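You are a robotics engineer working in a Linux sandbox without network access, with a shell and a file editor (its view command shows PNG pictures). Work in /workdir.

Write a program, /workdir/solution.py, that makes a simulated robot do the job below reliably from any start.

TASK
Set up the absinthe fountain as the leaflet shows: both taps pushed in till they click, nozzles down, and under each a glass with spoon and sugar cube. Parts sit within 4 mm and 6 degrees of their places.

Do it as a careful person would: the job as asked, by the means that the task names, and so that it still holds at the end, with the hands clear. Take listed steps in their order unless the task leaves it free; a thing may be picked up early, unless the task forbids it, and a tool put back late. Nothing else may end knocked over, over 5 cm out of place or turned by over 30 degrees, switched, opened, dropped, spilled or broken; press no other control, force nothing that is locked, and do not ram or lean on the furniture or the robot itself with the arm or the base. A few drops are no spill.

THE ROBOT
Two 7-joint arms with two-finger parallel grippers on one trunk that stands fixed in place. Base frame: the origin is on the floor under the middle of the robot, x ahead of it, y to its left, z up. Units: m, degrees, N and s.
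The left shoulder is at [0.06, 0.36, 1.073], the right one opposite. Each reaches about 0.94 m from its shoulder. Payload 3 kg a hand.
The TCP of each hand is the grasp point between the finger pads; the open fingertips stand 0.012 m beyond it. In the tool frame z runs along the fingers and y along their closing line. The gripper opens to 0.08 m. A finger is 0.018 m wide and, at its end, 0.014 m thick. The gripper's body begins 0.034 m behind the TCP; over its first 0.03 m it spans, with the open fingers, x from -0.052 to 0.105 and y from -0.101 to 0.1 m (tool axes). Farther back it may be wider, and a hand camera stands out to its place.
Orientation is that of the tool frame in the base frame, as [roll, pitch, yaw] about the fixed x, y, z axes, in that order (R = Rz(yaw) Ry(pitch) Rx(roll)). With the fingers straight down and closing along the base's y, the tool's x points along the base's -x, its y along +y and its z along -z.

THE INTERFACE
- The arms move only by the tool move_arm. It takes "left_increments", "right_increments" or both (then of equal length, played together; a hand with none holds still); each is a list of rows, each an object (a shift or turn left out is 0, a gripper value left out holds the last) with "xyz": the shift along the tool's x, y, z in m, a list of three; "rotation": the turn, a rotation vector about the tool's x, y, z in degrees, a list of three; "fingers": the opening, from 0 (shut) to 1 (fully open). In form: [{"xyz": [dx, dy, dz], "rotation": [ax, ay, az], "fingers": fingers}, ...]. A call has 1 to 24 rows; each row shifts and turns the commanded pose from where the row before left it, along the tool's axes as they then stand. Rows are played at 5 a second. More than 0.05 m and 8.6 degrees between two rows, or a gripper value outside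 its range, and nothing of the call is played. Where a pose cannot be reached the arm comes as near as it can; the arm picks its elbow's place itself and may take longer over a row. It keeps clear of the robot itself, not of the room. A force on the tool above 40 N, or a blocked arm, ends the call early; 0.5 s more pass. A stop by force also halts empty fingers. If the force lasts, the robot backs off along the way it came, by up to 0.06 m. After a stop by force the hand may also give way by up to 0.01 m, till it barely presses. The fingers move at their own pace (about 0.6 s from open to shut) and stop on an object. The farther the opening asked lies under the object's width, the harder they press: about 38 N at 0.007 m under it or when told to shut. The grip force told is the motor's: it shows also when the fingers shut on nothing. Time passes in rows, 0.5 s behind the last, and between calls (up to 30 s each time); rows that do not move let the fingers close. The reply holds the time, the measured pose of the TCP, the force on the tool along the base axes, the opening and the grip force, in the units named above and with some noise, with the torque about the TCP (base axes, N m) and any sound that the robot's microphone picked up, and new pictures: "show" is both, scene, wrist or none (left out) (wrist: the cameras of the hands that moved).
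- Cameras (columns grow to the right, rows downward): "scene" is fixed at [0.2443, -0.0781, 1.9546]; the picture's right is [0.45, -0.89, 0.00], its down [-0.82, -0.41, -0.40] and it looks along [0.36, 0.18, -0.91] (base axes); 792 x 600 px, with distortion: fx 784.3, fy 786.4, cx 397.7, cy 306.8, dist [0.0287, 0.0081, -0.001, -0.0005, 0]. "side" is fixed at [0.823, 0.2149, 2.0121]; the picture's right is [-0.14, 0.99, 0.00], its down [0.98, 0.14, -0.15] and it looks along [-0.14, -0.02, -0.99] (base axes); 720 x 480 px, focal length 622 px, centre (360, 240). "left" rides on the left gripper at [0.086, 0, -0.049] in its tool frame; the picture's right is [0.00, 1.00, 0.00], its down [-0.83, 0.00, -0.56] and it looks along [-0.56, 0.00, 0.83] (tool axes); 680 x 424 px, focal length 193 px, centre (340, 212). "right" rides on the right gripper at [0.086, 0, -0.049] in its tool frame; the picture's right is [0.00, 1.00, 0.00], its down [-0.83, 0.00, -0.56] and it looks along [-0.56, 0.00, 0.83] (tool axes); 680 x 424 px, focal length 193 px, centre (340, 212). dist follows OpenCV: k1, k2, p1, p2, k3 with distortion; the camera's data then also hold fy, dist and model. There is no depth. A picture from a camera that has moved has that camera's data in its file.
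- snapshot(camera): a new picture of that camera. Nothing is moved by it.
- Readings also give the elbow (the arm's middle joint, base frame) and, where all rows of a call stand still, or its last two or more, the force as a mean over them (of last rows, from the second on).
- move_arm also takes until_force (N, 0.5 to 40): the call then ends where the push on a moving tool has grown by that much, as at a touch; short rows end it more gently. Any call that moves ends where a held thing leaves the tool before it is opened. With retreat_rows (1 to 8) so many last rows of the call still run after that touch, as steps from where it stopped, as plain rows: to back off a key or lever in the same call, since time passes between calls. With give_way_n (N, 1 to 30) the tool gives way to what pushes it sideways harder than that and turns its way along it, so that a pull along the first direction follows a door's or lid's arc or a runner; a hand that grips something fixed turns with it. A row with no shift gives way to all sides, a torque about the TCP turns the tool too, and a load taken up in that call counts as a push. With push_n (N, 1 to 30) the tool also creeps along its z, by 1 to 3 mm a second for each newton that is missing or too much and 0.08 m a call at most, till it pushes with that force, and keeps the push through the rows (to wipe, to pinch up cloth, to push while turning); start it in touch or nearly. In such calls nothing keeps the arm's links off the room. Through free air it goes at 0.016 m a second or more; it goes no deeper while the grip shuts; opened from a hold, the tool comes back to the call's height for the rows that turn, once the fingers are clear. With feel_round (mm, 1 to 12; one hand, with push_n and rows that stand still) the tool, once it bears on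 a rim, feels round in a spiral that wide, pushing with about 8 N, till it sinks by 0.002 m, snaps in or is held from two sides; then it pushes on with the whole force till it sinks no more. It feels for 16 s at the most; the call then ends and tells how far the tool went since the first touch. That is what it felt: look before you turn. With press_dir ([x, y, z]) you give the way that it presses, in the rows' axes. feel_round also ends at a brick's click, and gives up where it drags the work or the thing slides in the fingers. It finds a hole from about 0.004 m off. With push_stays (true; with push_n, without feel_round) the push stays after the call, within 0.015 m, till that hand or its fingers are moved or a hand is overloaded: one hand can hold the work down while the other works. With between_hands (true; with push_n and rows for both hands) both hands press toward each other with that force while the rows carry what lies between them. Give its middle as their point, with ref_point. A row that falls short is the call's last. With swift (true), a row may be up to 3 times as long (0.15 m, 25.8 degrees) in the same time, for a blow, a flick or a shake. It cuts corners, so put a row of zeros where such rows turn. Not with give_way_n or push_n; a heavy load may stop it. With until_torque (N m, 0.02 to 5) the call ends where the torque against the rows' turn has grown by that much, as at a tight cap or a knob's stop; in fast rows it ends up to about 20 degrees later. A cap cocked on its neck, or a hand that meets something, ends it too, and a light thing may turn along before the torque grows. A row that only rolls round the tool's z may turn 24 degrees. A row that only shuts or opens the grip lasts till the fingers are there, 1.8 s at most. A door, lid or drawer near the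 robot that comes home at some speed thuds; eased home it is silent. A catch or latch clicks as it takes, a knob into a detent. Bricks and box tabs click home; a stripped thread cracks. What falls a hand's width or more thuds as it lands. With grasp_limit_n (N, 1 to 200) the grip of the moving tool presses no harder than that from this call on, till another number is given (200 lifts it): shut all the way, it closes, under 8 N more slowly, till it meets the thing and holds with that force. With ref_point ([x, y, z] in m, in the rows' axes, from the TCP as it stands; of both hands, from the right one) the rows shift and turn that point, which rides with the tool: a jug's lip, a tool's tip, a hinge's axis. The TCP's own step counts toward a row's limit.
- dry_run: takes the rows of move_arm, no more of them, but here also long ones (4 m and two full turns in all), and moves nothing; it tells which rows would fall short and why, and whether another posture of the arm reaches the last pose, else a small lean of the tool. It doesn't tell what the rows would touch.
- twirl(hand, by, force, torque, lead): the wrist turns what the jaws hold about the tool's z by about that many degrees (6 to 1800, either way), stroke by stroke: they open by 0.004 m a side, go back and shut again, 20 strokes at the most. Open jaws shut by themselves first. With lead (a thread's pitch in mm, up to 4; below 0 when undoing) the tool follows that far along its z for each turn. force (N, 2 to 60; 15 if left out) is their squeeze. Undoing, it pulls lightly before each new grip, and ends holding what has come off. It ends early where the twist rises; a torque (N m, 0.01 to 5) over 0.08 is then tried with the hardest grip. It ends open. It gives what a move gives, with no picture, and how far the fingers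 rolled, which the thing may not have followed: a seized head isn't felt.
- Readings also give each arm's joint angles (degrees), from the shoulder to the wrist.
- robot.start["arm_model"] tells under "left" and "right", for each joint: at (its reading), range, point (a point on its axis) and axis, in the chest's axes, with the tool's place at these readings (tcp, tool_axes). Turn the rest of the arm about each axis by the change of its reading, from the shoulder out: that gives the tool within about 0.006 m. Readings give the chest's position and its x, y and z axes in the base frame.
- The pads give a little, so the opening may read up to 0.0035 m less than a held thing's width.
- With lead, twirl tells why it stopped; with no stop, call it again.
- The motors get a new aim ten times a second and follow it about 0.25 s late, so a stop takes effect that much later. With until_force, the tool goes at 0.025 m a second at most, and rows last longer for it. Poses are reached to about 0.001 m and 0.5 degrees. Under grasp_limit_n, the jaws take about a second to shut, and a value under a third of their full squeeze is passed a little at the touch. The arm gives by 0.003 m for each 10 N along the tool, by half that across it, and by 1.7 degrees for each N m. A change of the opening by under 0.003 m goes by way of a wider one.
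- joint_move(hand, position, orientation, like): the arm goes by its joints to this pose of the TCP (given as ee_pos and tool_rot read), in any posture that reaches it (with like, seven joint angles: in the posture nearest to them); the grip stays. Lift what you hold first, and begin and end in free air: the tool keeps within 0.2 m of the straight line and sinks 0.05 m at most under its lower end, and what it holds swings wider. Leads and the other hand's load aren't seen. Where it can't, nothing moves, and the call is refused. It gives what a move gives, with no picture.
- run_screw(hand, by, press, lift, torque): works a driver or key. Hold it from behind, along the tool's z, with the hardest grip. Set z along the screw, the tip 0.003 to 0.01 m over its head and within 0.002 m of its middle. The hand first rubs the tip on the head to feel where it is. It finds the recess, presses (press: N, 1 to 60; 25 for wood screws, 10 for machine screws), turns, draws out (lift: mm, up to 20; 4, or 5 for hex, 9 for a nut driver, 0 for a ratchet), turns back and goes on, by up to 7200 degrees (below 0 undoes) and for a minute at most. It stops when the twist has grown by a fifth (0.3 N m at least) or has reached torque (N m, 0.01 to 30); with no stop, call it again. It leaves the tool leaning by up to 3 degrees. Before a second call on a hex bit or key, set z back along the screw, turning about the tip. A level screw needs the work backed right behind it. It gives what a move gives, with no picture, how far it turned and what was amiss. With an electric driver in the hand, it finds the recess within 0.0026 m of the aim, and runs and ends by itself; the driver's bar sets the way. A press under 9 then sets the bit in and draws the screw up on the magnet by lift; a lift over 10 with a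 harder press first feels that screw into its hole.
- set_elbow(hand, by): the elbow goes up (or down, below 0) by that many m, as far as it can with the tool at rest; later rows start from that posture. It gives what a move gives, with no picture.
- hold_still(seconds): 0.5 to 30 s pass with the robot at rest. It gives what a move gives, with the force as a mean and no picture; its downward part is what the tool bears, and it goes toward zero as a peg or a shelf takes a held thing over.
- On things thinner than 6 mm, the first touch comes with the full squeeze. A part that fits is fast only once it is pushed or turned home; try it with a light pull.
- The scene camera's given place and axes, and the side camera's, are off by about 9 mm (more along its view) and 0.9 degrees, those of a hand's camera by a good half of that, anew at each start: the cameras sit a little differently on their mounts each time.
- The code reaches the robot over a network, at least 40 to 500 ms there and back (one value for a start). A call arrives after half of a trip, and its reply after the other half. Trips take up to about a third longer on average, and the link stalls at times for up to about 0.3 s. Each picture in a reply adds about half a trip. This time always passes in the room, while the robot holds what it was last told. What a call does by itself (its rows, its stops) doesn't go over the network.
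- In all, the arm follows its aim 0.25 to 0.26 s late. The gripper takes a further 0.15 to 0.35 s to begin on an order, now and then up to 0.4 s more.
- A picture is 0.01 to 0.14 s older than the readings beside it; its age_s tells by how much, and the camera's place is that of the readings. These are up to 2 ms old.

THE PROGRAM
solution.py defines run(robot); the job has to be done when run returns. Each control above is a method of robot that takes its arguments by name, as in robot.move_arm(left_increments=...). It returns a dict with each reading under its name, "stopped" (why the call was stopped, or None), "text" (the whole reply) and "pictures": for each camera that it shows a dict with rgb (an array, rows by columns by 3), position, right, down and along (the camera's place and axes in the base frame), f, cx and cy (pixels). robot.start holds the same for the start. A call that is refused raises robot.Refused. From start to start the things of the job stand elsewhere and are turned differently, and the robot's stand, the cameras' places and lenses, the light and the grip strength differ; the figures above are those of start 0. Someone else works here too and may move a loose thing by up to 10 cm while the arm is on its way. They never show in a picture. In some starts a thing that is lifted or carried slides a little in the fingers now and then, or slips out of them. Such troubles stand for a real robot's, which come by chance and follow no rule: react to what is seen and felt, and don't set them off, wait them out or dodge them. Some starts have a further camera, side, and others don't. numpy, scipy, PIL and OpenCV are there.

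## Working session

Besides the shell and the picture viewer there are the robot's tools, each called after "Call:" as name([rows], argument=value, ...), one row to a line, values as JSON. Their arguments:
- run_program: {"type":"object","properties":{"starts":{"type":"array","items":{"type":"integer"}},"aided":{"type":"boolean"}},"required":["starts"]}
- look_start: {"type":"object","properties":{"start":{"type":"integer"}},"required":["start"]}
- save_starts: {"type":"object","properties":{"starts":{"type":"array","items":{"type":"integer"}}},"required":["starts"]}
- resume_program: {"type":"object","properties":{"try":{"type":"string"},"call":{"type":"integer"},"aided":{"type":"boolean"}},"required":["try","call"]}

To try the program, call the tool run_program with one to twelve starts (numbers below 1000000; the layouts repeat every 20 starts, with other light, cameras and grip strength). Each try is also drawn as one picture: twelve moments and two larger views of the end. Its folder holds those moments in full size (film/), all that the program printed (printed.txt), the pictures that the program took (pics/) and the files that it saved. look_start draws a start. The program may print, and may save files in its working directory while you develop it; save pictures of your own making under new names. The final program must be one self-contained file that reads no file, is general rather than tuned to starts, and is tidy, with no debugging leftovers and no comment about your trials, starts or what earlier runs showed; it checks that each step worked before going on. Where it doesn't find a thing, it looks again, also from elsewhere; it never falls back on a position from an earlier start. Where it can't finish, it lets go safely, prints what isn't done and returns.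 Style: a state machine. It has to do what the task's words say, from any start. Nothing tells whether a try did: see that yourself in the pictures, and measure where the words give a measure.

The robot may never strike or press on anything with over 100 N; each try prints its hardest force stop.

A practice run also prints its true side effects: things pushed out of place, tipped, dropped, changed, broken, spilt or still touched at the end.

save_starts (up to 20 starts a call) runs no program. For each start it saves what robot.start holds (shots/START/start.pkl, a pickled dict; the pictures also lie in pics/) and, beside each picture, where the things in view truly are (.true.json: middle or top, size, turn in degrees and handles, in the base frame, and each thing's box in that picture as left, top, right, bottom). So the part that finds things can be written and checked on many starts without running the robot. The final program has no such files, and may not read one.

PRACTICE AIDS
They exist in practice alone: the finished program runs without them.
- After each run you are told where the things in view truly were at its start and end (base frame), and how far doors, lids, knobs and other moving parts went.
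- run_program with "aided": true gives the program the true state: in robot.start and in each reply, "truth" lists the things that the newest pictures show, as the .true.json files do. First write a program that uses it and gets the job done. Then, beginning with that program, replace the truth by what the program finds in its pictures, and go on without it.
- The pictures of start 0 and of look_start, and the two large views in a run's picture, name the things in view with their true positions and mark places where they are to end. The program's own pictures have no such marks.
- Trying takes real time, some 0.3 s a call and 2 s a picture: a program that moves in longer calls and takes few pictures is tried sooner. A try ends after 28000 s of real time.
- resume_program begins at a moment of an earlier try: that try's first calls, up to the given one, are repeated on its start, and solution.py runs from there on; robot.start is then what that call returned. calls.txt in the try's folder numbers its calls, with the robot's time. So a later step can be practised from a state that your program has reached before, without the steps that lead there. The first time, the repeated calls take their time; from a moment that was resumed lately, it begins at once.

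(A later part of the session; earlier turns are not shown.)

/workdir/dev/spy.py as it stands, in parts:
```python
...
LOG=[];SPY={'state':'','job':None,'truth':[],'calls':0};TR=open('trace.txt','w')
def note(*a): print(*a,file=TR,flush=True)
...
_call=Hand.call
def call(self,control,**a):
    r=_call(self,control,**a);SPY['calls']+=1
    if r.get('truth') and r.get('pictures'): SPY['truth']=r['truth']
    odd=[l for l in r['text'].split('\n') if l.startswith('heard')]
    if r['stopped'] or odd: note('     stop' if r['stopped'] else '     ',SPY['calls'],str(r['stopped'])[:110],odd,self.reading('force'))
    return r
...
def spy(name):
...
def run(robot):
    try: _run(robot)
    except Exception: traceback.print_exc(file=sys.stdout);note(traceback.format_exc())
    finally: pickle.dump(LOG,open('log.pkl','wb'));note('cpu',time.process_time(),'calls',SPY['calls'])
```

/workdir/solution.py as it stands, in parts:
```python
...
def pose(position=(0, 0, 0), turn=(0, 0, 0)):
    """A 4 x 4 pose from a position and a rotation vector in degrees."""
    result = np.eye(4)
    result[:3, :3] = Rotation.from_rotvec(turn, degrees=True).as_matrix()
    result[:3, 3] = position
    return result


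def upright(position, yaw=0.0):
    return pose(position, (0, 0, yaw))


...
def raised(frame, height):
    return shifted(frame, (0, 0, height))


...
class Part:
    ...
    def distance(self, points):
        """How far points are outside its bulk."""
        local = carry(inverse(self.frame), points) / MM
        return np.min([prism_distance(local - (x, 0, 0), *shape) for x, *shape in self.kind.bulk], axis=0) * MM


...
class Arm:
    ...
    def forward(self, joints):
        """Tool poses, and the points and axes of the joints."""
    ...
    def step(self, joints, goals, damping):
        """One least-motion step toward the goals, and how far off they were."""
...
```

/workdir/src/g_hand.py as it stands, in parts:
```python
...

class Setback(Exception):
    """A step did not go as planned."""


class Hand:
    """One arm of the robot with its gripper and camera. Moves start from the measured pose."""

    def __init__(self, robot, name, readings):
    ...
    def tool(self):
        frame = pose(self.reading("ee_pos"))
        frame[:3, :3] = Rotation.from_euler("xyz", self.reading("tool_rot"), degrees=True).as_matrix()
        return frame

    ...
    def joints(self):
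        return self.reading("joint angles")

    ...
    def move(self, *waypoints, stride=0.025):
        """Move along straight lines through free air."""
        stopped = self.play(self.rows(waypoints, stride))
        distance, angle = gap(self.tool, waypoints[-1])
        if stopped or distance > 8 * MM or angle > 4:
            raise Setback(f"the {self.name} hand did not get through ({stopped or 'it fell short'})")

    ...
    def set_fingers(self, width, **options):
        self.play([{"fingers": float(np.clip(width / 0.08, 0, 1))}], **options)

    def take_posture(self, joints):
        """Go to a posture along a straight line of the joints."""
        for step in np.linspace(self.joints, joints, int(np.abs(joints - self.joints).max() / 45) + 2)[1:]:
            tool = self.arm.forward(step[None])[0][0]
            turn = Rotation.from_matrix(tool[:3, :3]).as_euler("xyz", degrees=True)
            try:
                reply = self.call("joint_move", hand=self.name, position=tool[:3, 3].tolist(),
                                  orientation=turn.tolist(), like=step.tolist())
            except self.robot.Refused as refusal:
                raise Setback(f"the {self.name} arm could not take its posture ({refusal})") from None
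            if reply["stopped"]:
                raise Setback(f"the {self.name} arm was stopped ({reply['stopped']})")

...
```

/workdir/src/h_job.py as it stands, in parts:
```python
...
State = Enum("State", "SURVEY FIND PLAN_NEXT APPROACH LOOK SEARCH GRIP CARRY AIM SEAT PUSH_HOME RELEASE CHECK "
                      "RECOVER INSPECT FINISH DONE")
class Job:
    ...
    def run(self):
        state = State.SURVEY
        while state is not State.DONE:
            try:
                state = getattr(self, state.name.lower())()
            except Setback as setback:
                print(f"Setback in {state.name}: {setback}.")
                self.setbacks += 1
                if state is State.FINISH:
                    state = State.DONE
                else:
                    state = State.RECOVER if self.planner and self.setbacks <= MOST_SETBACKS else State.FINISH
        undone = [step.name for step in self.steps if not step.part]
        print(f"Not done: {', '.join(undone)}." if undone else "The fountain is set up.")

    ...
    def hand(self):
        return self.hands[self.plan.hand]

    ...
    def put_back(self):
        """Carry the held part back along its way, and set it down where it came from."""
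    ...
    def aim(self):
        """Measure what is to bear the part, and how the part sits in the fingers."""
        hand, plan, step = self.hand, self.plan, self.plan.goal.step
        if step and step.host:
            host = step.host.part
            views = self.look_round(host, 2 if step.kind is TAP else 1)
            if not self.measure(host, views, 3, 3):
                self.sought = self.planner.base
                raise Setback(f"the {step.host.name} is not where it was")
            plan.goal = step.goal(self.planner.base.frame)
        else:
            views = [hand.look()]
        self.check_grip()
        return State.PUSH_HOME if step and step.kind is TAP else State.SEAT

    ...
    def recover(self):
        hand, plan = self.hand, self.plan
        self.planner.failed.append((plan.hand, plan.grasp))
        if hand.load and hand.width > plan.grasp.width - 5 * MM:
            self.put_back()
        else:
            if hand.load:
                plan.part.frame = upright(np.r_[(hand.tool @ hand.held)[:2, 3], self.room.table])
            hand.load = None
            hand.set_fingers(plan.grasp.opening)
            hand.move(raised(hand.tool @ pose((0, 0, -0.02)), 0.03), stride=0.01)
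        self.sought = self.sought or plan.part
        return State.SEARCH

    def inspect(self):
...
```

```bash
cd /workdir/runs/021_start0; ls; cat trace.txt | tail -60; cat printed.txt; tail -75 calls.txt | cut -c1-260 | head -50
```

```text
calls.txt
film
film.png
log.pkl
pics
printed.txt
solution.py
trace.txt
   recover 85
   search 87
3 stem@0.90,0.59>0.76,0.23:L48(2>-5)3.5 call 100 t191 cpu2
     measure stem 2 m0.42 d [-0.5 -0.1  0. ] 1.7 err[-0.3 -0.2 -0.3] yaw-0.9 tilt0
   SETBACK grip the stem is not in the fingers
   recover 116
   search 118
4 stem@0.90,0.59>0.76,0.23:L36(18>10)3.6 call 127 t236 cpu2
     measure stem 2 m0.41 d [-0.8 -0.3  0. ] 0.7 err[-0.9 -0.4 -0.3] yaw-0.9 tilt0
     held stem w39.6 err[-1.  -0.3 -0.3] yaw-0.9 tilt0
     held stem w39.6 err[-0.4 -0.2 -0.3] yaw-0.4 tilt0
     held stem w39.6 err[-0.2 -0.3  0.2] yaw-0.4 tilt0
     measure base 2 m0.34 d [-0.2 -0.6  0. ] -0.0 err[ 0.6 -1.  -0.3] yaw0.3 tilt0
     stop 156 stopped in row 24 (left hand): the force on the tool changed by as much as was asked; the commanded pose now l [] [ 0.   1.2 -3.2]
     lower 0.4
     measure stem 2 m0.44 d [0.  0.4 0. ] 0.1 err[ 0.6 -0.6 -0.3] yaw-0.7 tilt0
5 globe@0.76,0.48>0.76,0.23:L0(-81>-50)2.6 call 162 t298 cpu1
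     measure globe 2 m0.34 d [-1.1  0.3  0. ] 0.3 err[-1.1  0.3 -0.3] yaw0.8 tilt0
     held globe w58.3 err[-0.4  0.2 -0.3] yaw0.6 tilt0
     held globe w58.3 err[-0.  -0.2  0.6] yaw0.3 tilt1
     held globe w58.3 err[ 0.4 -0.1  0.7] yaw0.3 tilt1
     measure stem 2 m0.27 d [-0.5 -0.1  0. ] -0.6 err[ 0.1 -0.7 -0.3] yaw-1.3 tilt0
     stop 191 stopped in row 24 (left hand): the force on the tool changed by as much as was asked; the commanded pose now l [] [-0.1 -0.2 -1.4]
     lower 0.1
     measure globe 2 m0.36 d [-0.   0.4  0. ] 0.2 err[ 0.1 -0.3 -0.3] yaw-0.0 tilt0
6 basket@0.63,0.39>0.76,0.23:L0(-165>-170)2.2 call 197 t357 cpu2
     measure basket 2 m0.46 d [0.2 0.3 0. ] 0.0 err[ 0.6  0.3 -0.3] yaw0.0 tilt0
     held basket w57.2 err[ 0.8 -0.2 -0.2] yaw0.0 tilt0
     held basket w57.2 err[ 0.3 -0.2  0. ] yaw0.0 tilt0
     held basket w57.2 err[ 0.8 -0.3 -0.2] yaw0.0 tilt0
     measure globe 2 m0.32 d [0.3 0.3 0. ] -0.8 err[ 0.4 -0.  -0.3] yaw-0.8 tilt0
     stop 231 stopped in row 5 (left hand): the force on the tool changed by as much as was asked; the commanded pose now li [] [ 0.4 -0.8  0.7]
     lower 0.1
     measure basket 2 m0.44 d [ 0.7 -0.2  0. ] 0.0 err[ 0.1  0.7 -0.3] yaw0.0 tilt0
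7 lid@0.74,0.64>0.76,0.23:L0(60>54)2.1 call 237 t426 cpu2
     measure lid 2 m0.46 d [-0.9 -0.7  0. ] 0.0 err[-0.3  0.8 -0.3] yaw0.0 tilt0
     held lid w17.0 err[ 0.3  0.1 -0.3] yaw0.0 tilt0
     held lid w17.0 err[-0.1  0.   0.4] yaw0.0 tilt0
     held lid w17.0 err[0.4 0.2 0.2] yaw0.0 tilt0
     measure basket 2 m0.41 d [-0.5 -1.   0. ] 0.0 err[-0.4 -0.3 -0.3] yaw0.0 tilt0
     stop 268 stopped in row 16 (left hand): the force on the tool changed by as much as was asked; the commanded pose now l [] [-0.4  0.2  1. ]
     lower -0.8
     measure lid 2 m0.56 d [ 0.1 -0.   0. ] 0.0 err[ 0.7 -0.3  0.7] yaw0.0 tilt0
8 right glass@0.89,-0.17>0.75,0.13:R36(45>55)3.0 call 274 t488 cpu8
     measure glass 2 m0.27 d [1.4 0.5 0. ] 0.0 err[ 0.5  0.1 -0.3] yaw0.0 tilt0
     held glass w58.2 err[ 0.5  0.2 -0.3] yaw0.0 tilt0
     held glass w58.2 err[ 0.2 -0.1  0.1] yaw0.0 tilt0
     held glass w58.2 err[ 0.  -0.1 -0.4] yaw0.0 tilt0
     measure base 2 m0.30 d [0.3 1.6 0. ] -0.2 err[ 0.9  0.5 -0.3] yaw0.1 tilt0
     stop 305 stopped in row 13 (right hand): the force on the tool changed by as much as was asked; the commanded pose now  [] [ 0.5 -0.2  0.5]
     lower 0.2
     measure glass 2 m0.34 d [-2.1 -1.4  0. ] 0.0 err[-1.5 -1.5 -0.3] yaw0.0 tilt0
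9 left glass@0.84,-0.00>0.77,0.33:L36(-30>-65)3.8 call 311 t555 cpu3
   SETBACK approach the left arm could not take its posture (it found no way there; nothing moved)
   recover 316
   search 318
     measure base 3 m0.36 d [ 0.1 -1.5  0. ] 0.3 err[ 1.  -0.9 -0.3] yaw0.4 tilt0
     measure tap block 3 m0.49 d [-0.3 -0.2  0. ] 0.1 err[ 0.2 -0.4 -0.3] yaw-0.5 tilt0
   finish 362
cpu 152.750206799 calls 364
Setback in GRIP: the stem is not in the fingers.
Setback in GRIP: the stem is not in the fingers.
Setback in GRIP: the stem is not in the fingers.
Setback in APPROACH: the left arm could not take its posture (it found no way there; nothing moved).
The stem was not found again.
Not done: left glass, left spoon, right spoon, left cube, right cube, left tap, right tap.
290 520.6 s move_arm
291 521.6 s move_arm
292 522.6 s move_arm
293 524.7 s move_arm
294 525.7 s move_arm
295 527.6 s move_arm
296 533.1 s move_arm
297 534.1 s move_arm
298 536.0 s move_arm
299 536.9 s move_arm
300 538.7 s move_arm
301 539.7 s move_arm
302 540.7 s move_arm
303 541.6 s move_arm
304 542.6 s move_arm
305 545.9 s move_arm
306 547.5 s move_arm
307 549.5 s move_arm
308 550.4 s move_arm
309 552.4 s move_arm
310 553.4 s move_arm
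311 555.1 s move_arm
312 559.5 s move_arm
313 561.7 s joint_move
314 563.8 s joint_move
315 565.8 s joint_move
316 567.7 s joint_move
317 568.9 s move_arm
318 570.6 s move_arm
319 574.1 s joint_move
320 575.8 s joint_move
321 577.6 s joint_move
322 578.5 s move_arm
323 580.6 s joint_move
324 582.5 s joint_move
325 584.3 s joint_move
326 585.2 s move_arm
327 587.1 s joint_move
328 588.8 s joint_move
329 589.8 s move_arm
330 596.0 s joint_move
331 598.1 s joint_move
332 600.2 s joint_move
333 601.9 s joint_move
334 602.8 s move_arm
335 605.0 s joint_move
336 607.0 s joint_move
337 608.8 s joint_move
338 610.7 s joint_move
339 611.6 s move_arm
```

```bash
cd /workdir; python3 - <<'E'
import re
def sub(f,a,b):
    s=open(f).read();assert s.count(a)==1,(f,a,s.count(a));open(f,'w').write(s.replace(a,b))
g='src/g_hand.py';h='src/h_job.py'
sub(g,'''class Setback(Exception):
    """A step did not go as planned."""
''','''class Setback(Exception):
    """A step did not go as planned; a part may have to be sought because of it."""

    def __init__(self, message, sought=None):
        super().__init__(message)
        self.sought = sought
''')
sub(g,'''        """Go to a posture along a straight line of the joints."""
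''','''        """Go to a posture along a straight line of the joints, or else take the tool along the same curve."""
''')
sub(g,'''            except self.robot.Refused as refusal:
                raise Setback(f"the {self.name} arm could not take its posture ({refusal})") from None
            if reply["stopped"]:
''','''            except self.robot.Refused:
                self.move(*self.arm.forward(np.linspace(self.joints, step, 6)[1:])[0])
                continue
            if reply["stopped"]:
''')
sub(h,'''                self.setbacks += 1
                if state''','''                self.setbacks, self.sought = self.setbacks + 1, setback.sought
                if state''')
sub(h,'''                self.sought = self.planner.base
                raise Setback(f"the {step.host.name} is not where it was")''','''                raise Setback(f"the {step.host.name} is not where it was", self.planner.base)''')
sub(h,'''            self.put_back()
        else:
            if hand.load:
                plan.part.frame = upright(np.r_[(hand.tool @ hand.held)[:2, 3], self.room.table])
            hand.load = None
            hand.set_fingers(plan.grasp.opening)
            hand.move(raised(hand.tool @ pose((0, 0, -0.02)), 0.03), stride=0.01)
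        self.sought = self.sought or plan.part
        return State.SEARCH
''','''            self.put_back()
        elif hand.load or plan.part.distance(hand.tool[None, :3, 3])[0] < 0.02:
            if hand.load:
                plan.part.frame = upright(np.r_[(hand.tool @ hand.held)[:2, 3], self.room.table])
            hand.load, self.sought = None, hand.load
            hand.set_fingers(plan.grasp.opening)
            hand.move(raised(hand.tool @ pose((0, 0, -0.02)), 0.03), stride=0.01)
        return State.SEARCH if self.sought else State.PLAN_NEXT
''')
sub('dev/spy.py','''    r=_call(self,control,**a);SPY['calls']+=1
''','''    try: r=_call(self,control,**a)
    except self.robot.Refused as e: note('     REFUSED',control,e,self.joints,a.get('like'));raise
    SPY['calls']+=1
''')
sub('dev/spy.py',"str(r['stopped'])[:110]","str(r['stopped'])[11:].replace('the force on the tool changed by as much as was asked','asked')[:60 if 'as was asked' not in str(r['stopped']) else 28]")
sub('dev/spy.py',"note('cpu',time.process_time(),'calls',SPY['calls'])","note('cpu',time.process_time(),'calls',SPY['calls'],'wall',time.time()-T0,'t',SPY['job'].hands['left'].readings['t'])")
sub('dev/spy.py',"LOG=[];","T0=time.time();LOG=[];")
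E
cat src/*.py dev/spy.py > solution.py; python3 -c "import ast;ast.parse(open('solution.py').read())"
(for i in $(seq 1 60); do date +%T; ps -eo pid,pcpu,rss,cmd --sort=-pcpu | head -6 | cut -c1-120; sleep 30; done > /tmp/ps.log 2>&1 &)
```

```text
(no output)
```

Call:
run_program(starts=[0,3,4,6,7,9], aided=true)

```text
start 0: the program ran to its end; ended at 750 s after 417 calls; force stops 0; side effects: none; picture: runs/022_start0/film.png
truly, at the start (base frame, m): fountain base middle [0.762, 0.231, 0.76], turned -95.0 degrees; fountain stem middle [0.896, 0.593, 0.812], turned 95.0 degrees; fountain globe middle [0.755, 0.482, 0.807], turned -126.0 degrees; ice basket middle [0.625, 0.391, 0.778], turned -50.0 degrees; fountain lid middle [0.735, 0.641, 0.761], turned -140.0 degrees; absinthe glass middle [0.84, -0.005, 0.789], turned 127.0 degrees; absinthe spoon middle [0.592, -0.004, 0.758], turned -166.0 degrees; sugar cube middle [0.786, -0.123, 0.748], turned -98.0 degrees; absinthe glass middle [0.891, -0.174, 0.789], turned 45.0 degrees; absinthe spoon middle [0.608, -0.068, 0.758], turned -166.0 degrees; sugar cube middle [0.569, -0.207, 0.748], turned -106.0 degrees; fountain tap middle [0.626, 0.228, 0.776], turned -93.0 degrees; fountain tap middle [0.62, 0.128, 0.776], turned -93.0 degrees; tap block middle [0.623, 0.178, 0.753], turned -93.0 degrees
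truly, at the end (base frame, m): fountain base middle [0.762, 0.231, 0.76], turned -95.0 degrees; fountain stem middle [0.762, 0.23, 0.828], turned 85.0 degrees; fountain globe middle [0.762, 0.23, 0.948], turned -93.0 degrees; ice basket middle [0.763, 0.23, 0.989], turned -53.0 degrees; fountain lid middle [0.763, 0.229, 1.041], turned -142.0 degrees; absinthe glass middle [0.77, 0.326, 0.805], turned 92.0 degrees; absinthe spoon middle [0.742, 0.329, 0.856], turned 175.0 degrees; sugar cube middle [0.753, 0.134, 0.865], turned -95.0 degrees; absinthe glass middle [0.756, 0.135, 0.805], turned 55.0 degrees; absinthe spoon middle [0.725, 0.137, 0.856], turned 175.0 degrees; sugar cube middle [0.569, -0.207, 0.748], turned -106.0 degrees; fountain tap middle [0.626, 0.228, 0.776], turned -93.0 degrees; fountain tap middle [0.62, 0.128, 0.776], turned -93.0 degrees; tap block middle [0.623, 0.178, 0.753], turned -93.0 degrees; sugar dish middle [0.642, -0.165, 0.744], turned 9.0 degrees
Setback in GRIP: the globe is not in the fingers.
The globe is no longer where it was.
Setback in GRIP: the fingers met something on the way to the cube.
No way found to set the left cube.
Not done: left cube, left tap, right tap.

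start 3: the program ran to its end; ended at 1370 s after 748 calls; force stops 0; side effects: none; picture: runs/022_start3/film.png
truly, at the start (base frame, m): fountain base middle [0.732, 0.22, 0.76], turned -86.0 degrees; fountain stem middle [0.672, 0.431, 0.812], turned -71.0 degrees; fountain globe middle [0.793, 0.467, 0.807], turned 28.0 degrees; ice basket middle [0.707, 0.665, 0.778], turned 7.0 degrees; fountain lid middle [0.924, 0.548, 0.761], turned 1.0 degrees; absinthe glass middle [0.609, -0.222, 0.789], turned 67.0 degrees; absinthe spoon middle [0.603, 0.014, 0.758], turned 175.0 degrees; sugar cube middle [0.848, 0.246, 0.748], turned 98.0 degrees; absinthe glass middle [0.774, -0.048, 0.789], turned -2.0 degrees; absinthe spoon middle [0.597, -0.052, 0.758], turned 175.0 degrees; sugar cube middle [0.555, -0.111, 0.748], turned 172.0 degrees; fountain tap middle [0.586, 0.212, 0.776], turned -82.0 degrees; fountain tap middle [0.6, 0.113, 0.776], turned -82.0 degrees; spoon rest middle [0.611, -0.02, 0.748], turned -95.0 degrees; sugar dish middle [0.66, -0.135, 0.744], turned 0.0 degrees; tap block middle [0.594, 0.163, 0.753], turned -82.0 degrees
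truly, at the end (base frame, m): fountain base middle [0.732, 0.22, 0.76], turned -86.0 degrees; fountain stem middle [0.732, 0.22, 0.828], turned -87.0 degrees; fountain globe middle [0.732, 0.219, 0.948], turned 94.0 degrees; ice basket middle [0.732, 0.218, 0.989], turned -3.0 degrees; fountain lid middle [0.732, 0.218, 1.041], turned 6.0 degrees; absinthe glass middle [0.723, 0.315, 0.805], turned 71.0 degrees; absinthe spoon middle [0.699, 0.123, 0.759], turned 83.0 degrees; sugar cube middle [0.724, 0.315, 0.865], turned 94.0 degrees; absinthe glass middle [0.739, 0.124, 0.805], turned 2.0 degrees; absinthe spoon middle [0.694, 0.313, 0.856], turned -176.0 degrees; sugar cube middle [0.795, 0.139, 0.764], turned 123.0 degrees; fountain tap middle [0.639, -0.132, 0.753], turned -110.0 degrees; fountain tap middle [0.726, 0.299, 0.939], turned -176.0 degrees; tap block middle [0.594, 0.163, 0.753], turned -82.0 degrees; back bar lamp switch rocker middle [0.57, 0.735, 1.193], turned to 7.0 degrees (shut -7.0, open 7.0)
truly, parts that move: back bar lamp switch rocker turns from -7 (shut) to 7 (open) degrees: 7 at the start, 7 to 7 on the way, 7 at the end
The right cube is off by 4.7 mm and 0.5 degrees.
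The right cube is off by 1.3 mm and 5.1 degrees.
The right tap is off by 6.7 mm and 3.3 degrees.
Setback in AIM: the globe is not where it was.
The tap is no longer where it was.
The tap was not found again.
Not done: right tap.

start 4: the program ran to its end; ended at 1002 s after 601 calls; force stops 0; side effects: none; picture: runs/022_start4/film.png
truly, at the start (base frame, m): fountain base middle [0.75, 0.165, 0.76], turned -91.0 degrees; fountain stem middle [0.57, 0.392, 0.812], turned -131.0 degrees; fountain globe middle [0.695, 0.438, 0.807], turned 50.0 degrees; ice basket middle [0.619, 0.583, 0.778], turned 26.0 degrees; fountain lid middle [0.795, 0.572, 0.761], turned -140.0 degrees; absinthe glass middle [0.727, -0.273, 0.789], turned 125.0 degrees; absinthe spoon middle [0.742, -0.034, 0.758], turned -170.0 degrees; sugar cube middle [0.593, -0.032, 0.748], turned 154.0 degrees; absinthe glass middle [0.881, -0.157, 0.789], turned -81.0 degrees; absinthe spoon middle [0.754, -0.099, 0.758], turned -170.0 degrees; sugar cube middle [0.849, 0.087, 0.748], turned -151.0 degrees; fountain tap middle [0.594, 0.215, 0.776], turned -89.0 degrees; fountain tap middle [0.596, 0.115, 0.776], turned -89.0 degrees; tap block middle [0.595, 0.165, 0.753], turned -89.0 degrees; sugar dish middle [0.66, -0.185, 0.744], turned 0.0 degrees; spoon rest middle [0.759, -0.065, 0.748], turned -80.0 degrees
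truly, at the end (base frame, m): fountain base middle [0.75, 0.165, 0.76], turned -91.0 degrees; fountain stem middle [0.75, 0.165, 0.828], turned -91.0 degrees; fountain globe middle [0.75, 0.165, 0.948], turned 89.0 degrees; ice basket middle [0.75, 0.164, 0.989], turned 25.0 degrees; fountain lid middle [0.75, 0.163, 1.041], turned -140.0 degrees; absinthe glass middle [0.752, 0.26, 0.805], turned 123.0 degrees; absinthe spoon middle [0.722, 0.262, 0.856], turned 179.0 degrees; sugar cube middle [0.752, 0.262, 0.865], turned 88.0 degrees; absinthe glass middle [0.75, 0.067, 0.805], turned -81.0 degrees; absinthe spoon middle [0.718, 0.067, 0.856], turned 179.0 degrees; sugar cube middle [0.748, 0.067, 0.865], turned 178.0 degrees; fountain tap middle [0.751, 0.244, 0.939], turned 179.0 degrees; fountain tap middle [0.749, 0.085, 0.939], turned -1.0 degrees; tap block middle [0.595, 0.165, 0.753], turned -89.0 degrees; sugar dish middle [0.66, -0.185, 0.744], turned 0.0 degrees
truly, parts that move: back bar lamp switch rocker turns from -7 (shut) to 7 (open) degrees: 7 at the start, 7 to 7 on the way, 7 at the end
Setback in CARRY: the left hand did not get through (stopped in row 22 (left hand): the held thing left the tool; the commanded pose is now the measured one).
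Setback in CARRY: the right hand did not get through (stopped in row 5 (right hand): the held thing left the tool; the commanded pose is now the measured one).
The fountain is set up.

start 6: the program ran to its end; ended at 1073 s after 647 calls; force stops 0; side effects: none; picture: runs/022_start6/film.png
truly, at the start (base frame, m): fountain base middle [0.816, 0.085, 0.76], turned 84.0 degrees; fountain stem middle [0.587, 0.43, 0.812], turned 14.0 degrees; fountain globe middle [0.763, 0.372, 0.807], turned -78.0 degrees; ice basket middle [0.59, 0.243, 0.778], turned 14.0 degrees; fountain lid middle [0.816, 0.528, 0.761], turned 23.0 degrees; absinthe glass middle [0.876, -0.339, 0.789], turned -25.0 degrees; absinthe spoon middle [0.644, -0.06, 0.758], turned -173.0 degrees; sugar cube middle [0.878, -0.114, 0.748], turned -12.0 degrees; absinthe glass middle [0.793, -0.206, 0.789], turned -8.0 degrees; absinthe spoon middle [0.652, -0.126, 0.758], turned -173.0 degrees; sugar cube middle [0.67, 0.074, 0.748], turned 78.0 degrees; fountain tap middle [0.578, 0.137, 0.776], turned -82.0 degrees; fountain tap middle [0.592, 0.038, 0.776], turned -82.0 degrees; sugar dish middle [0.66, -0.285, 0.744], turned 0.0 degrees; spoon rest middle [0.659, -0.091, 0.748], turned -83.0 degrees; tap block middle [0.585, 0.087, 0.753], turned -82.0 degrees
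truly, at the end (base frame, m): fountain base middle [0.789, 0.101, 0.76], turned -90.0 degrees; fountain stem middle [0.789, 0.101, 0.828], turned 92.0 degrees; fountain globe middle [0.789, 0.1, 0.948], turned -88.0 degrees; ice basket middle [0.789, 0.099, 0.989], turned 17.0 degrees; fountain lid middle [0.788, 0.099, 1.041], turned -35.0 degrees; absinthe glass middle [0.789, 0.004, 0.805], turned -26.0 degrees; absinthe spoon middle [0.76, 0.003, 0.856], turned 179.0 degrees; sugar cube middle [0.788, 0.004, 0.865], turned -90.0 degrees; absinthe glass middle [0.79, 0.197, 0.805], turned -8.0 degrees; absinthe spoon middle [0.759, 0.197, 0.856], turned 180.0 degrees; sugar cube middle [0.788, 0.197, 0.865], turned 89.0 degrees; fountain tap middle [0.786, 0.18, 0.939], turned -178.0 degrees; fountain tap middle [0.791, 0.021, 0.939], turned 2.0 degrees; sugar dish middle [0.66, -0.285, 0.744], turned 0.0 degrees; tap block middle [0.584, 0.087, 0.753], turned -82.0 degrees
truly, parts that move: back bar lamp switch rocker turns from -7 (shut) to 7 (open) degrees: 7 at the start, 7 to 7 on the way, 7 at the end
The fountain is set up.

start 7: the program ran to its end; ended at 1217 s after 731 calls; force stops 0; side effects: none; picture: runs/022_start7/film.png
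truly, at the start (base frame, m): fountain base middle [0.794, 0.252, 0.76], turned -91.0 degrees; fountain stem middle [0.831, 0.639, 0.812], turned -39.0 degrees; fountain globe middle [0.769, 0.492, 0.807], turned 111.0 degrees; ice basket middle [0.62, 0.435, 0.778], turned 122.0 degrees; fountain lid middle [0.638, 0.61, 0.761], turned -64.0 degrees; absinthe glass middle [0.806, -0.114, 0.789], turned -50.0 degrees; absinthe spoon middle [0.589, 0.102, 0.758], turned 167.0 degrees; sugar cube middle [0.552, -0.071, 0.748], turned -86.0 degrees; absinthe glass middle [0.831, -0.011, 0.789], turned -90.0 degrees; absinthe spoon middle [0.574, 0.038, 0.758], turned 167.0 degrees; sugar cube middle [0.702, 0.012, 0.748], turned 13.0 degrees; fountain tap middle [0.602, 0.312, 0.776], turned -79.0 degrees; fountain tap middle [0.62, 0.213, 0.776], turned -79.0 degrees; tap block middle [0.611, 0.263, 0.753], turned -79.0 degrees; spoon rest middle [0.593, 0.067, 0.748], turned -103.0 degrees; sugar dish middle [0.66, -0.085, 0.744], turned 0.0 degrees
truly, at the end (base frame, m): fountain base middle [0.745, 0.186, 0.76], turned -91.0 degrees; fountain stem middle [0.745, 0.186, 0.828], turned -91.0 degrees; fountain globe middle [0.745, 0.186, 0.948], turned 89.0 degrees; ice basket middle [0.746, 0.186, 0.989], turned 121.0 degrees; fountain lid middle [0.746, 0.187, 1.041], turned -69.0 degrees; absinthe glass middle [0.746, 0.282, 0.805], turned -50.0 degrees; absinthe spoon middle [0.717, 0.279, 0.856], turned -176.0 degrees; sugar cube middle [0.801, 0.149, 0.764], turned 50.0 degrees; absinthe glass middle [0.744, 0.09, 0.805], turned -76.0 degrees; absinthe spoon middle [0.714, 0.089, 0.856], turned 179.0 degrees; sugar cube middle [0.742, 0.089, 0.865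], turned 0.0 degrees; fountain tap middle [0.704, 0.487, 0.749], turned 116.0 degrees; fountain tap middle [0.62, 0.213, 0.776], turned -79.0 degrees; tap block middle [0.611, 0.262, 0.753], turned -79.0 degrees
truly, parts that move: back bar lamp switch rocker turns from -7 (shut) to 7 (open) degrees: 7 at the start, 7 to 7 on the way, 7 at the end
The base is no longer where it was.
The left glass is off by 4.6 mm and 0.0 degrees.
The left spoon is off by 4.4 mm and 0.1 degrees.
The right spoon is off by 5.1 mm and 0.2 degrees.
The left cube is off by 4.2 mm and 0.1 degrees.
The left tap is off by 2.0 mm and 4.7 degrees.
Setback in AIM: the globe is not where it was.
The tap is no longer where it was.
The tap was not found again.
Not done: left tap, right tap.

start 9: the program ran to its end; ended at 1071 s after 548 calls; force stops 0; side effects: none; picture: runs/022_start9/film.png
truly, at the start (base frame, m): fountain base middle [0.754, 0.16, 0.76], turned -99.0 degrees; fountain stem middle [0.606, 0.469, 0.812], turned -55.0 degrees; fountain globe middle [0.794, 0.418, 0.807], turned -124.0 degrees; ice basket middle [0.722, 0.557, 0.778], turned -48.0 degrees; fountain lid middle [0.846, 0.576, 0.761], turned 133.0 degrees; absinthe glass middle [0.801, -0.078, 0.789], turned -111.0 degrees; absinthe spoon middle [0.667, -0.068, 0.758], turned 176.0 degrees; sugar cube middle [0.86, -0.222, 0.748], turned 71.0 degrees; absinthe glass middle [0.797, -0.186, 0.789], turned -108.0 degrees; absinthe spoon middle [0.662, -0.134, 0.758], turned 176.0 degrees; sugar cube middle [0.763, -0.327, 0.748], turned -122.0 degrees; fountain tap middle [0.587, 0.169, 0.776], turned -82.0 degrees; fountain tap middle [0.601, 0.069, 0.776], turned -82.0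 degrees; sugar dish middle [0.66, -0.235, 0.744], turned 0.0 degrees; spoon rest middle [0.676, -0.102, 0.748], turned -94.0 degrees; back bar lamp switch rocker middle [0.57, 0.635, 1.193], turned to 7.0 degrees (shut -7.0, open 7.0)
truly, at the end (base frame, m): fountain base middle [0.754, 0.16, 0.76], turned -99.0 degrees; fountain stem middle [0.754, 0.161, 0.828], turned -99.0 degrees; fountain globe middle [0.754, 0.16, 0.948], turned -97.0 degrees; ice basket middle [0.753, 0.16, 0.989], turned -56.0 degrees; fountain lid middle [0.753, 0.16, 1.041], turned 111.0 degrees; absinthe glass middle [0.769, 0.255, 0.805], turned -135.0 degrees; absinthe spoon middle [0.709, 0.069, 0.856], turned 171.0 degrees; sugar cube middle [0.768, 0.255, 0.865], turned 80.0 degrees; absinthe glass middle [0.74, 0.065, 0.805], turned -102.0 degrees; absinthe spoon middle [0.74, 0.259, 0.856], turned 171.0 degrees; sugar cube middle [0.739, 0.063, 0.865], turned -99.0 degrees; fountain tap middle [0.587, 0.169, 0.776], turned -82.0 degrees; fountain tap middle [0.6, 0.067, 0.776], turned -90.0 degrees; back bar lamp switch rocker middle [0.57, 0.635, 1.193], turned to 7.0 degrees (shut -7.0, open 7.0); tap block middle [0.594, 0.119, 0.753], turned -82.0 degrees; sugar dish middle [0.66, -0.235, 0.744], turned 0.0 degrees
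truly, parts that move: back bar lamp switch rocker turns from -7 (shut) to 7 (open) degrees: 7 at the start, 7 to 7 on the way, 7 at the end
The left cube is off by 3.1 mm and 0.8 degrees.
Setback in AIM: the globe is not where it was.
The base was not found again.
Not done: left tap, right tap.
```

```bash
sed -n 60,75p /tmp/ps.log; cd /workdir/runs; for s in 0 3 4 6 7 9; do tail -1 022_start$s/trace.txt; done; grep -h REFUSED 022_*/trace.txt; cat 022_start3/trace.txt | sed -n '/right glass\|left glass/,$p' | cut -c1-150 | awk '/spoon@/{f=1} f'
```

```text
21:41:13
  PID %CPU   RSS CMD
21:41:43
  PID %CPU   RSS CMD
cpu 168.878024994 calls 415 wall 1357.3400182724 t 750.4
cpu 231.877138377 calls 748 wall 2325.611786365509 t 1369.6
cpu 205.434341111 calls 601 wall 1772.1671874523163 t 1001.8
cpu 227.438759526 calls 647 wall 1945.509971857071 t 1072.8
cpu 248.275050934 calls 731 wall 2130.3702664375305 t 1216.7
cpu 219.725796051 calls 547 wall 1862.3733863830566 t 1071.0
     REFUSED joint_move it found no way there; nothing moved [ 18.8  10.2 -13.5  79.9  21.7  26.3 -21.2] [23.59419139102865, 32.634539511924466, -18.866632198964997, 44.824945139351456, 36.93756148350002, 7.600621529815479, -37.365546501521]
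     REFUSED joint_move it found no way there; nothing moved [ 17.7  31.2  -8.5  47.   22.8   5.3 -29.2] [38.77924904358128, 59.14070776366249, -19.36254395113192, 67.28906452036324, 39.56306145069057, 22.55155289685226, -28.578338245079586]
     REFUSED joint_move it found no way there; nothing moved [ 21.8   9.3 -11.1  78.6  18.5  28.3 -27.4] [21.38582342896234, 31.476802182404747, -8.191974864613742, 43.64260800523013, 32.52177188767908, 9.185900888782355, -47.77056698646425]
8 left spoon@0.63,-0.05>0.72,0.32:L10(-5>4)3.6 call 290 t556 cpu7
     measure spoon 2 m0.62 d [ 0.8 -0.1  0. ] -0.0 err[ 0.9 -0.2  0.2] yaw-0.2 tilt0
     held spoon w9.6 err[1.  0.6 0.2] yaw0.0 tilt0
     held spoon w9.6 err[ 1.  -0.1  1. ] yaw-0.1 tilt0
     held spoon w9.6 err[ 1.4 -0.3  0.4] yaw-0.1 tilt0
     measure glass 2 m0.29 d [-1.3  0.5  0. ] 0.0 err[-1.3  0.7  0.2] yaw0.0 tilt0
     stop 326 row 16 (left hand): asked; t [] [-0.4 -0.5 -0.5]
     lower -0.5
     measure spoon 2 m0.52 d [-0.2 -1.1  0. ] -0.2 err[ 1.1 -0.6  0.2] yaw-0.2 tilt0
9 right spoon@0.63,0.01>0.74,0.12:L10(-5>4)3.0 call 332 t633 cpu2
     measure spoon 2 m0.61 d [1.  0.1 0. ] 0.1 err[ 1.2 -0.4  0.2] yaw-0.2 tilt0
     held spoon w9.4 err[ 1.2 -0.2  0.2] yaw-0.1 tilt0
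     held spoon w9.4 err[1.6 0.5 0. ] yaw-0.3 tilt0
     held spoon w9.4 err[ 0.7  0.3 -0.1] yaw-0.3 tilt0
     measure glass 2 m0.29 d [1.  2.5 0. ] 0.0 err[0.5 1.4 0.2] yaw0.0 tilt0
     stop 361 row 19 (left hand): asked; t [] [-0.3  0.   0.1]
     lower -0.3
     measure spoon 2 m0.55 d [-0.9 -0.5  0. ] -0.5 err[ 0.2 -0.9  0.2] yaw-0.5 tilt0
10 left cube@0.55,0.31>0.72,0.31:L48(95>94)3.7 call 367 t689 cpu10
     measure cube 2 m0.50 d [0.4 0.3 0. ] -1.2 err[0.2 0.1 0.2] yaw-0.0 tilt0
     held cube w15.7 err[0.3 0.1 0.2] yaw-0.1 tilt0
     held cube w15.7 err[-0.   0.3  0.2] yaw0.1 tilt1
     held cube w15.7 err[-0.3 -0.1 -0.1] yaw0.1 tilt1
     measure spoon 2 m0.61 d [-0.6  0.9  0. ] -0.2 err[0.5 0.3 0.2] yaw-0.3 tilt0
     stop 397 row 15 (left hand): asked; t [] [1.  0.6 1.4]
     lower -0.6
     measure cube 2 m0.39 d [-0.3  0.   0. ] 0.7 err[-0.6  0.3  0.2] yaw0.5 tilt0
11 right cube@0.56,-0.11>0.74,0.12:R48(-98>-86)4.2 call 403 t758 cpu2
     measure cube 2 m0.51 d [-0.2 -0.3  0. ] 0.6 err[0.4 0.1 0.2] yaw0.2 tilt0
     held cube w15.5 err[-0.1  0.   0.2] yaw0.3 tilt0
     held cube w15.5 err[ 0.3  0.1 -0.2] yaw0.0 tilt0
     held cube w15.5 err[-0.1 -0.4  0.3] yaw0.0 tilt0
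     measure spoon 2 m0.63 d [-0.3  0.1  0. ] 0.0 err[-0.1 -0.8  0.2] yaw-0.5 tilt0
     stop 433 row 15 (right hand): asked;  [] [ 1.  -0.6 -0.5]
     lower -0.4
     measure cube 2 m0.25 d [-4.6 -1.1  0. ] 0.5 err[-4.4 -0.7  0.2] yaw0.3 tilt0
12 right cube@0.73,0.12>0.74,0.12:R36(94>94)2.6 call 439 t822 cpu1
     measure cube 2 m0.52 d [4.5 0.6 0. ] 0.0 err[ 0.1 -0.   0.2] yaw0.3 tilt0
     held cube w15.5 err[-0.6  0.   0.2] yaw-0.0 tilt0
     held cube w15.5 err[0.5 0.4 0.6] yaw0.1 tilt0
     held cube w15.5 err[-0.5  0.2  0.1] yaw0.1 tilt0
     measure spoon 2 m0.39 d [-0.2  1.1  0. ] 0.2 err[-0.3  0.3  0.2] yaw-0.3 tilt0
     stop 475 row 15 (right hand): asked;  [] [ 0.4 -0.2  0.9]
     lower -0.1
     measure cube 2 m0.49 d [-0.4 -1.2  0. ] 5.1 err[-0.4  0.8  0.2] yaw4.9 tilt0
13 right cube@0.74,0.12>0.74,0.12:R36(99>94)3.1 call 481 t886 cpu1
     measure cube 2 m0.53 d [ 0.4 -0.7  0. ] -5.5 err[0.  0.1 0.2] yaw-0.6 tilt0
     held cube w15.6 err[-0.3  0.1  0.2] yaw0.5 tilt0
     held cube w15.6 err[-0.6  0.1  0.4] yaw0.7 tilt1
     held cube w15.6 err[0.3 0.3 0.3] yaw0.7 tilt1
     measure spoon 2 m0.38 d [-0.5 -1.   0. ] 0.1 err[0.2 0.3 0.2] yaw-0.3 tilt0
     stop 511 row 15 (right hand): asked;  [] [ 0.2 -0.1 -0.1]
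     lower -0.1
     measure cube 2 m0.50 d [-1.  -0.1  0. ] 3.0 err[-0.2  0.4  0.2] yaw3.9 tilt0
14 left tap@0.58,0.11>0.72,0.32:L24(8>-86)3.2 call 517 t938 cpu5
     measure tap 2 m0.46 d [1.6 0.2 0. ] 0.5 err[2.3 0.6 0.2] yaw0.3 tilt90
     held tap w16.0 err[2.3 0.6 0.2] yaw0.3 tilt90
     held tap w16.0 err[ 0.2 -2.1 -0.1] yaw-0.1 tilt90
     held tap w16.0 err[ 0.3 -2.4  0.4] yaw-0.1 tilt90
     held tap w16.0 err[ 0.5 -2.   0.3] yaw-0.1 tilt90
     measure globe 3 m0.28 d [-0.2 -1.1  0. ] 0.8 err[ 0.6 -0.7  0.2] yaw0.8 tilt0
   push_home 545
     force [-0.9 -1.  -0.6] [-13.    0.2  -0.2]
     stop 552 row 14 (left hand): asked; t ['heard: snap'] [0.6 3.1 1.4]
     measure tap 2 m0.40 d [-0.   0.4  0. ] -1.1 err[ 0.  -0.6 -0.2] yaw-1.3 tilt90
15 right tap@0.57,0.21>0.74,0.12:L24(7>95)3.3 call 562 t1017 cpu1
     measure tap 2 m0.45 d [1.4 0.4 0. ] 3.5 err[2.1 0.7 0.2] yaw2.6 tilt90
     held tap w16.0 err[2.  0.6 0.2] yaw0.1 tilt90
     held tap w16.0 err[-0.3  2.6 -0.2] yaw-0.6 tilt90
     held tap w16.0 err[0.1 2.3 0.4] yaw-0.6 tilt90
     held tap w16.0 err[0.1 2.2 0.2] yaw0.4 tilt90
     measure globe 3 m0.31 d [-0.   1.7  0. ] 1.0 err[-0.4  1.   0.2] yaw0.8 tilt0
   push_home 590
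     force [-0.1  0.5 -0.7] [-13.9   0.1   0.9]
     stop 596 row 11 (left hand): asked; t [] [ 0.4 -0.9  0.9]
     force [ 0.5 -0.6 -0.6] [-6.7  1.2 -0.5]
     force [-0.1  0.3 -0.5] [-13.7   1.4  -0.6]
     stop 605 row 9 (left hand): asked; th [] [ 0.  -2.3  1.4]
     force [ 0.6 -1.9  2.3] [2.7 1.9 0.3]
     force [ 0.1  0.8 -0.1] [-14.1   1.7   0.9]
     stop 614 row 13 (left hand): asked; t [] [ 0.5 -0.1 -0.2]
     force [-0.1 -2.7  1.4] [4.  0.3 1.3]
     force [ 0.2 -0.7 -1.1] [-14.5   0.9   1.5]
     stop 623 row 14 (left hand): asked; t [] [ 0.4 -1.2  1.7]
     force [ 1.2 -1.3  1.5] [5.9 2.8 2.2]
     force [ 0.7  0.4 -1.1] [-14.3   1.1   2.3]
     stop 632 row 13 (left hand): asked; t ['heard: snap'] [-0.8 -1.6 -0.3]
      634  ['heard: pop'] [-0.6 -0.7 -1.7]
     measure tap 2 m0.25 d [-2.8 -6.1  0. ] 3.3 err[ 0.2 -1.6  4.8] yaw5.1 tilt96
16 right tap@0.74,0.12>0.74,0.12:L18(99>96)2.2 call 642 t1156 cpu1
     measure tap 2 m0.20 d [ 1.4 -4.6  0. ] -0.3 err[ 1.6 -6.2  4.8] yaw4.8 tilt96
     held tap w15.5 err[ 1.7 -6.3  3.8] yaw0.5 tilt95
     held tap w15.5 err[ 0.8 -7.1  3.5] yaw0.0 tilt95
     held tap w15.5 err[ 0.4 -6.6  3.3] yaw0.0 tilt94
     held tap w15.5 err[ 0.5 -7.   3.9] yaw0.0 tilt95
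     measure globe 3 m0.16 d [0. 0. 0.] 0.0 err[-0.4  1.   0.2] yaw2.8 tilt0
   SETBACK aim the globe is not where it was
   recover 665
     stop 671 row 18 (left hand): asked; t [] [-0.4  0.   0.8]
     lower 13.0
   search 673
     measure tap block 3 m0.51 d [-0.4 -0.2  0. ] -0.1 err[-0.6 -0.3  0.2] yaw-0.1 tilt0
     measure tap 3 m0.03 d [0. 0. 0.] 0.0 err[  15.2 -203.1   -0.2] yaw-175.2 tilt90
17 right tap@0.74,0.11>0.74,0.13:L14(99>96)2.3 call 688 t1233 cpu1
     measure tap 2 m0.11 d [0. 0. 0.] 0.0 err[  15.2 -203.1   -0.2] yaw-175.2 tilt90
   search 698
     measure base 3 m0.29 d [-1.5 -0.2  0. ] -0.1 err[-0.5 -0.8  0.2] yaw0.2 tilt0
   finish 746
cpu 231.877138377 calls 748 wall 2325.611786365509 t 1369.6
```

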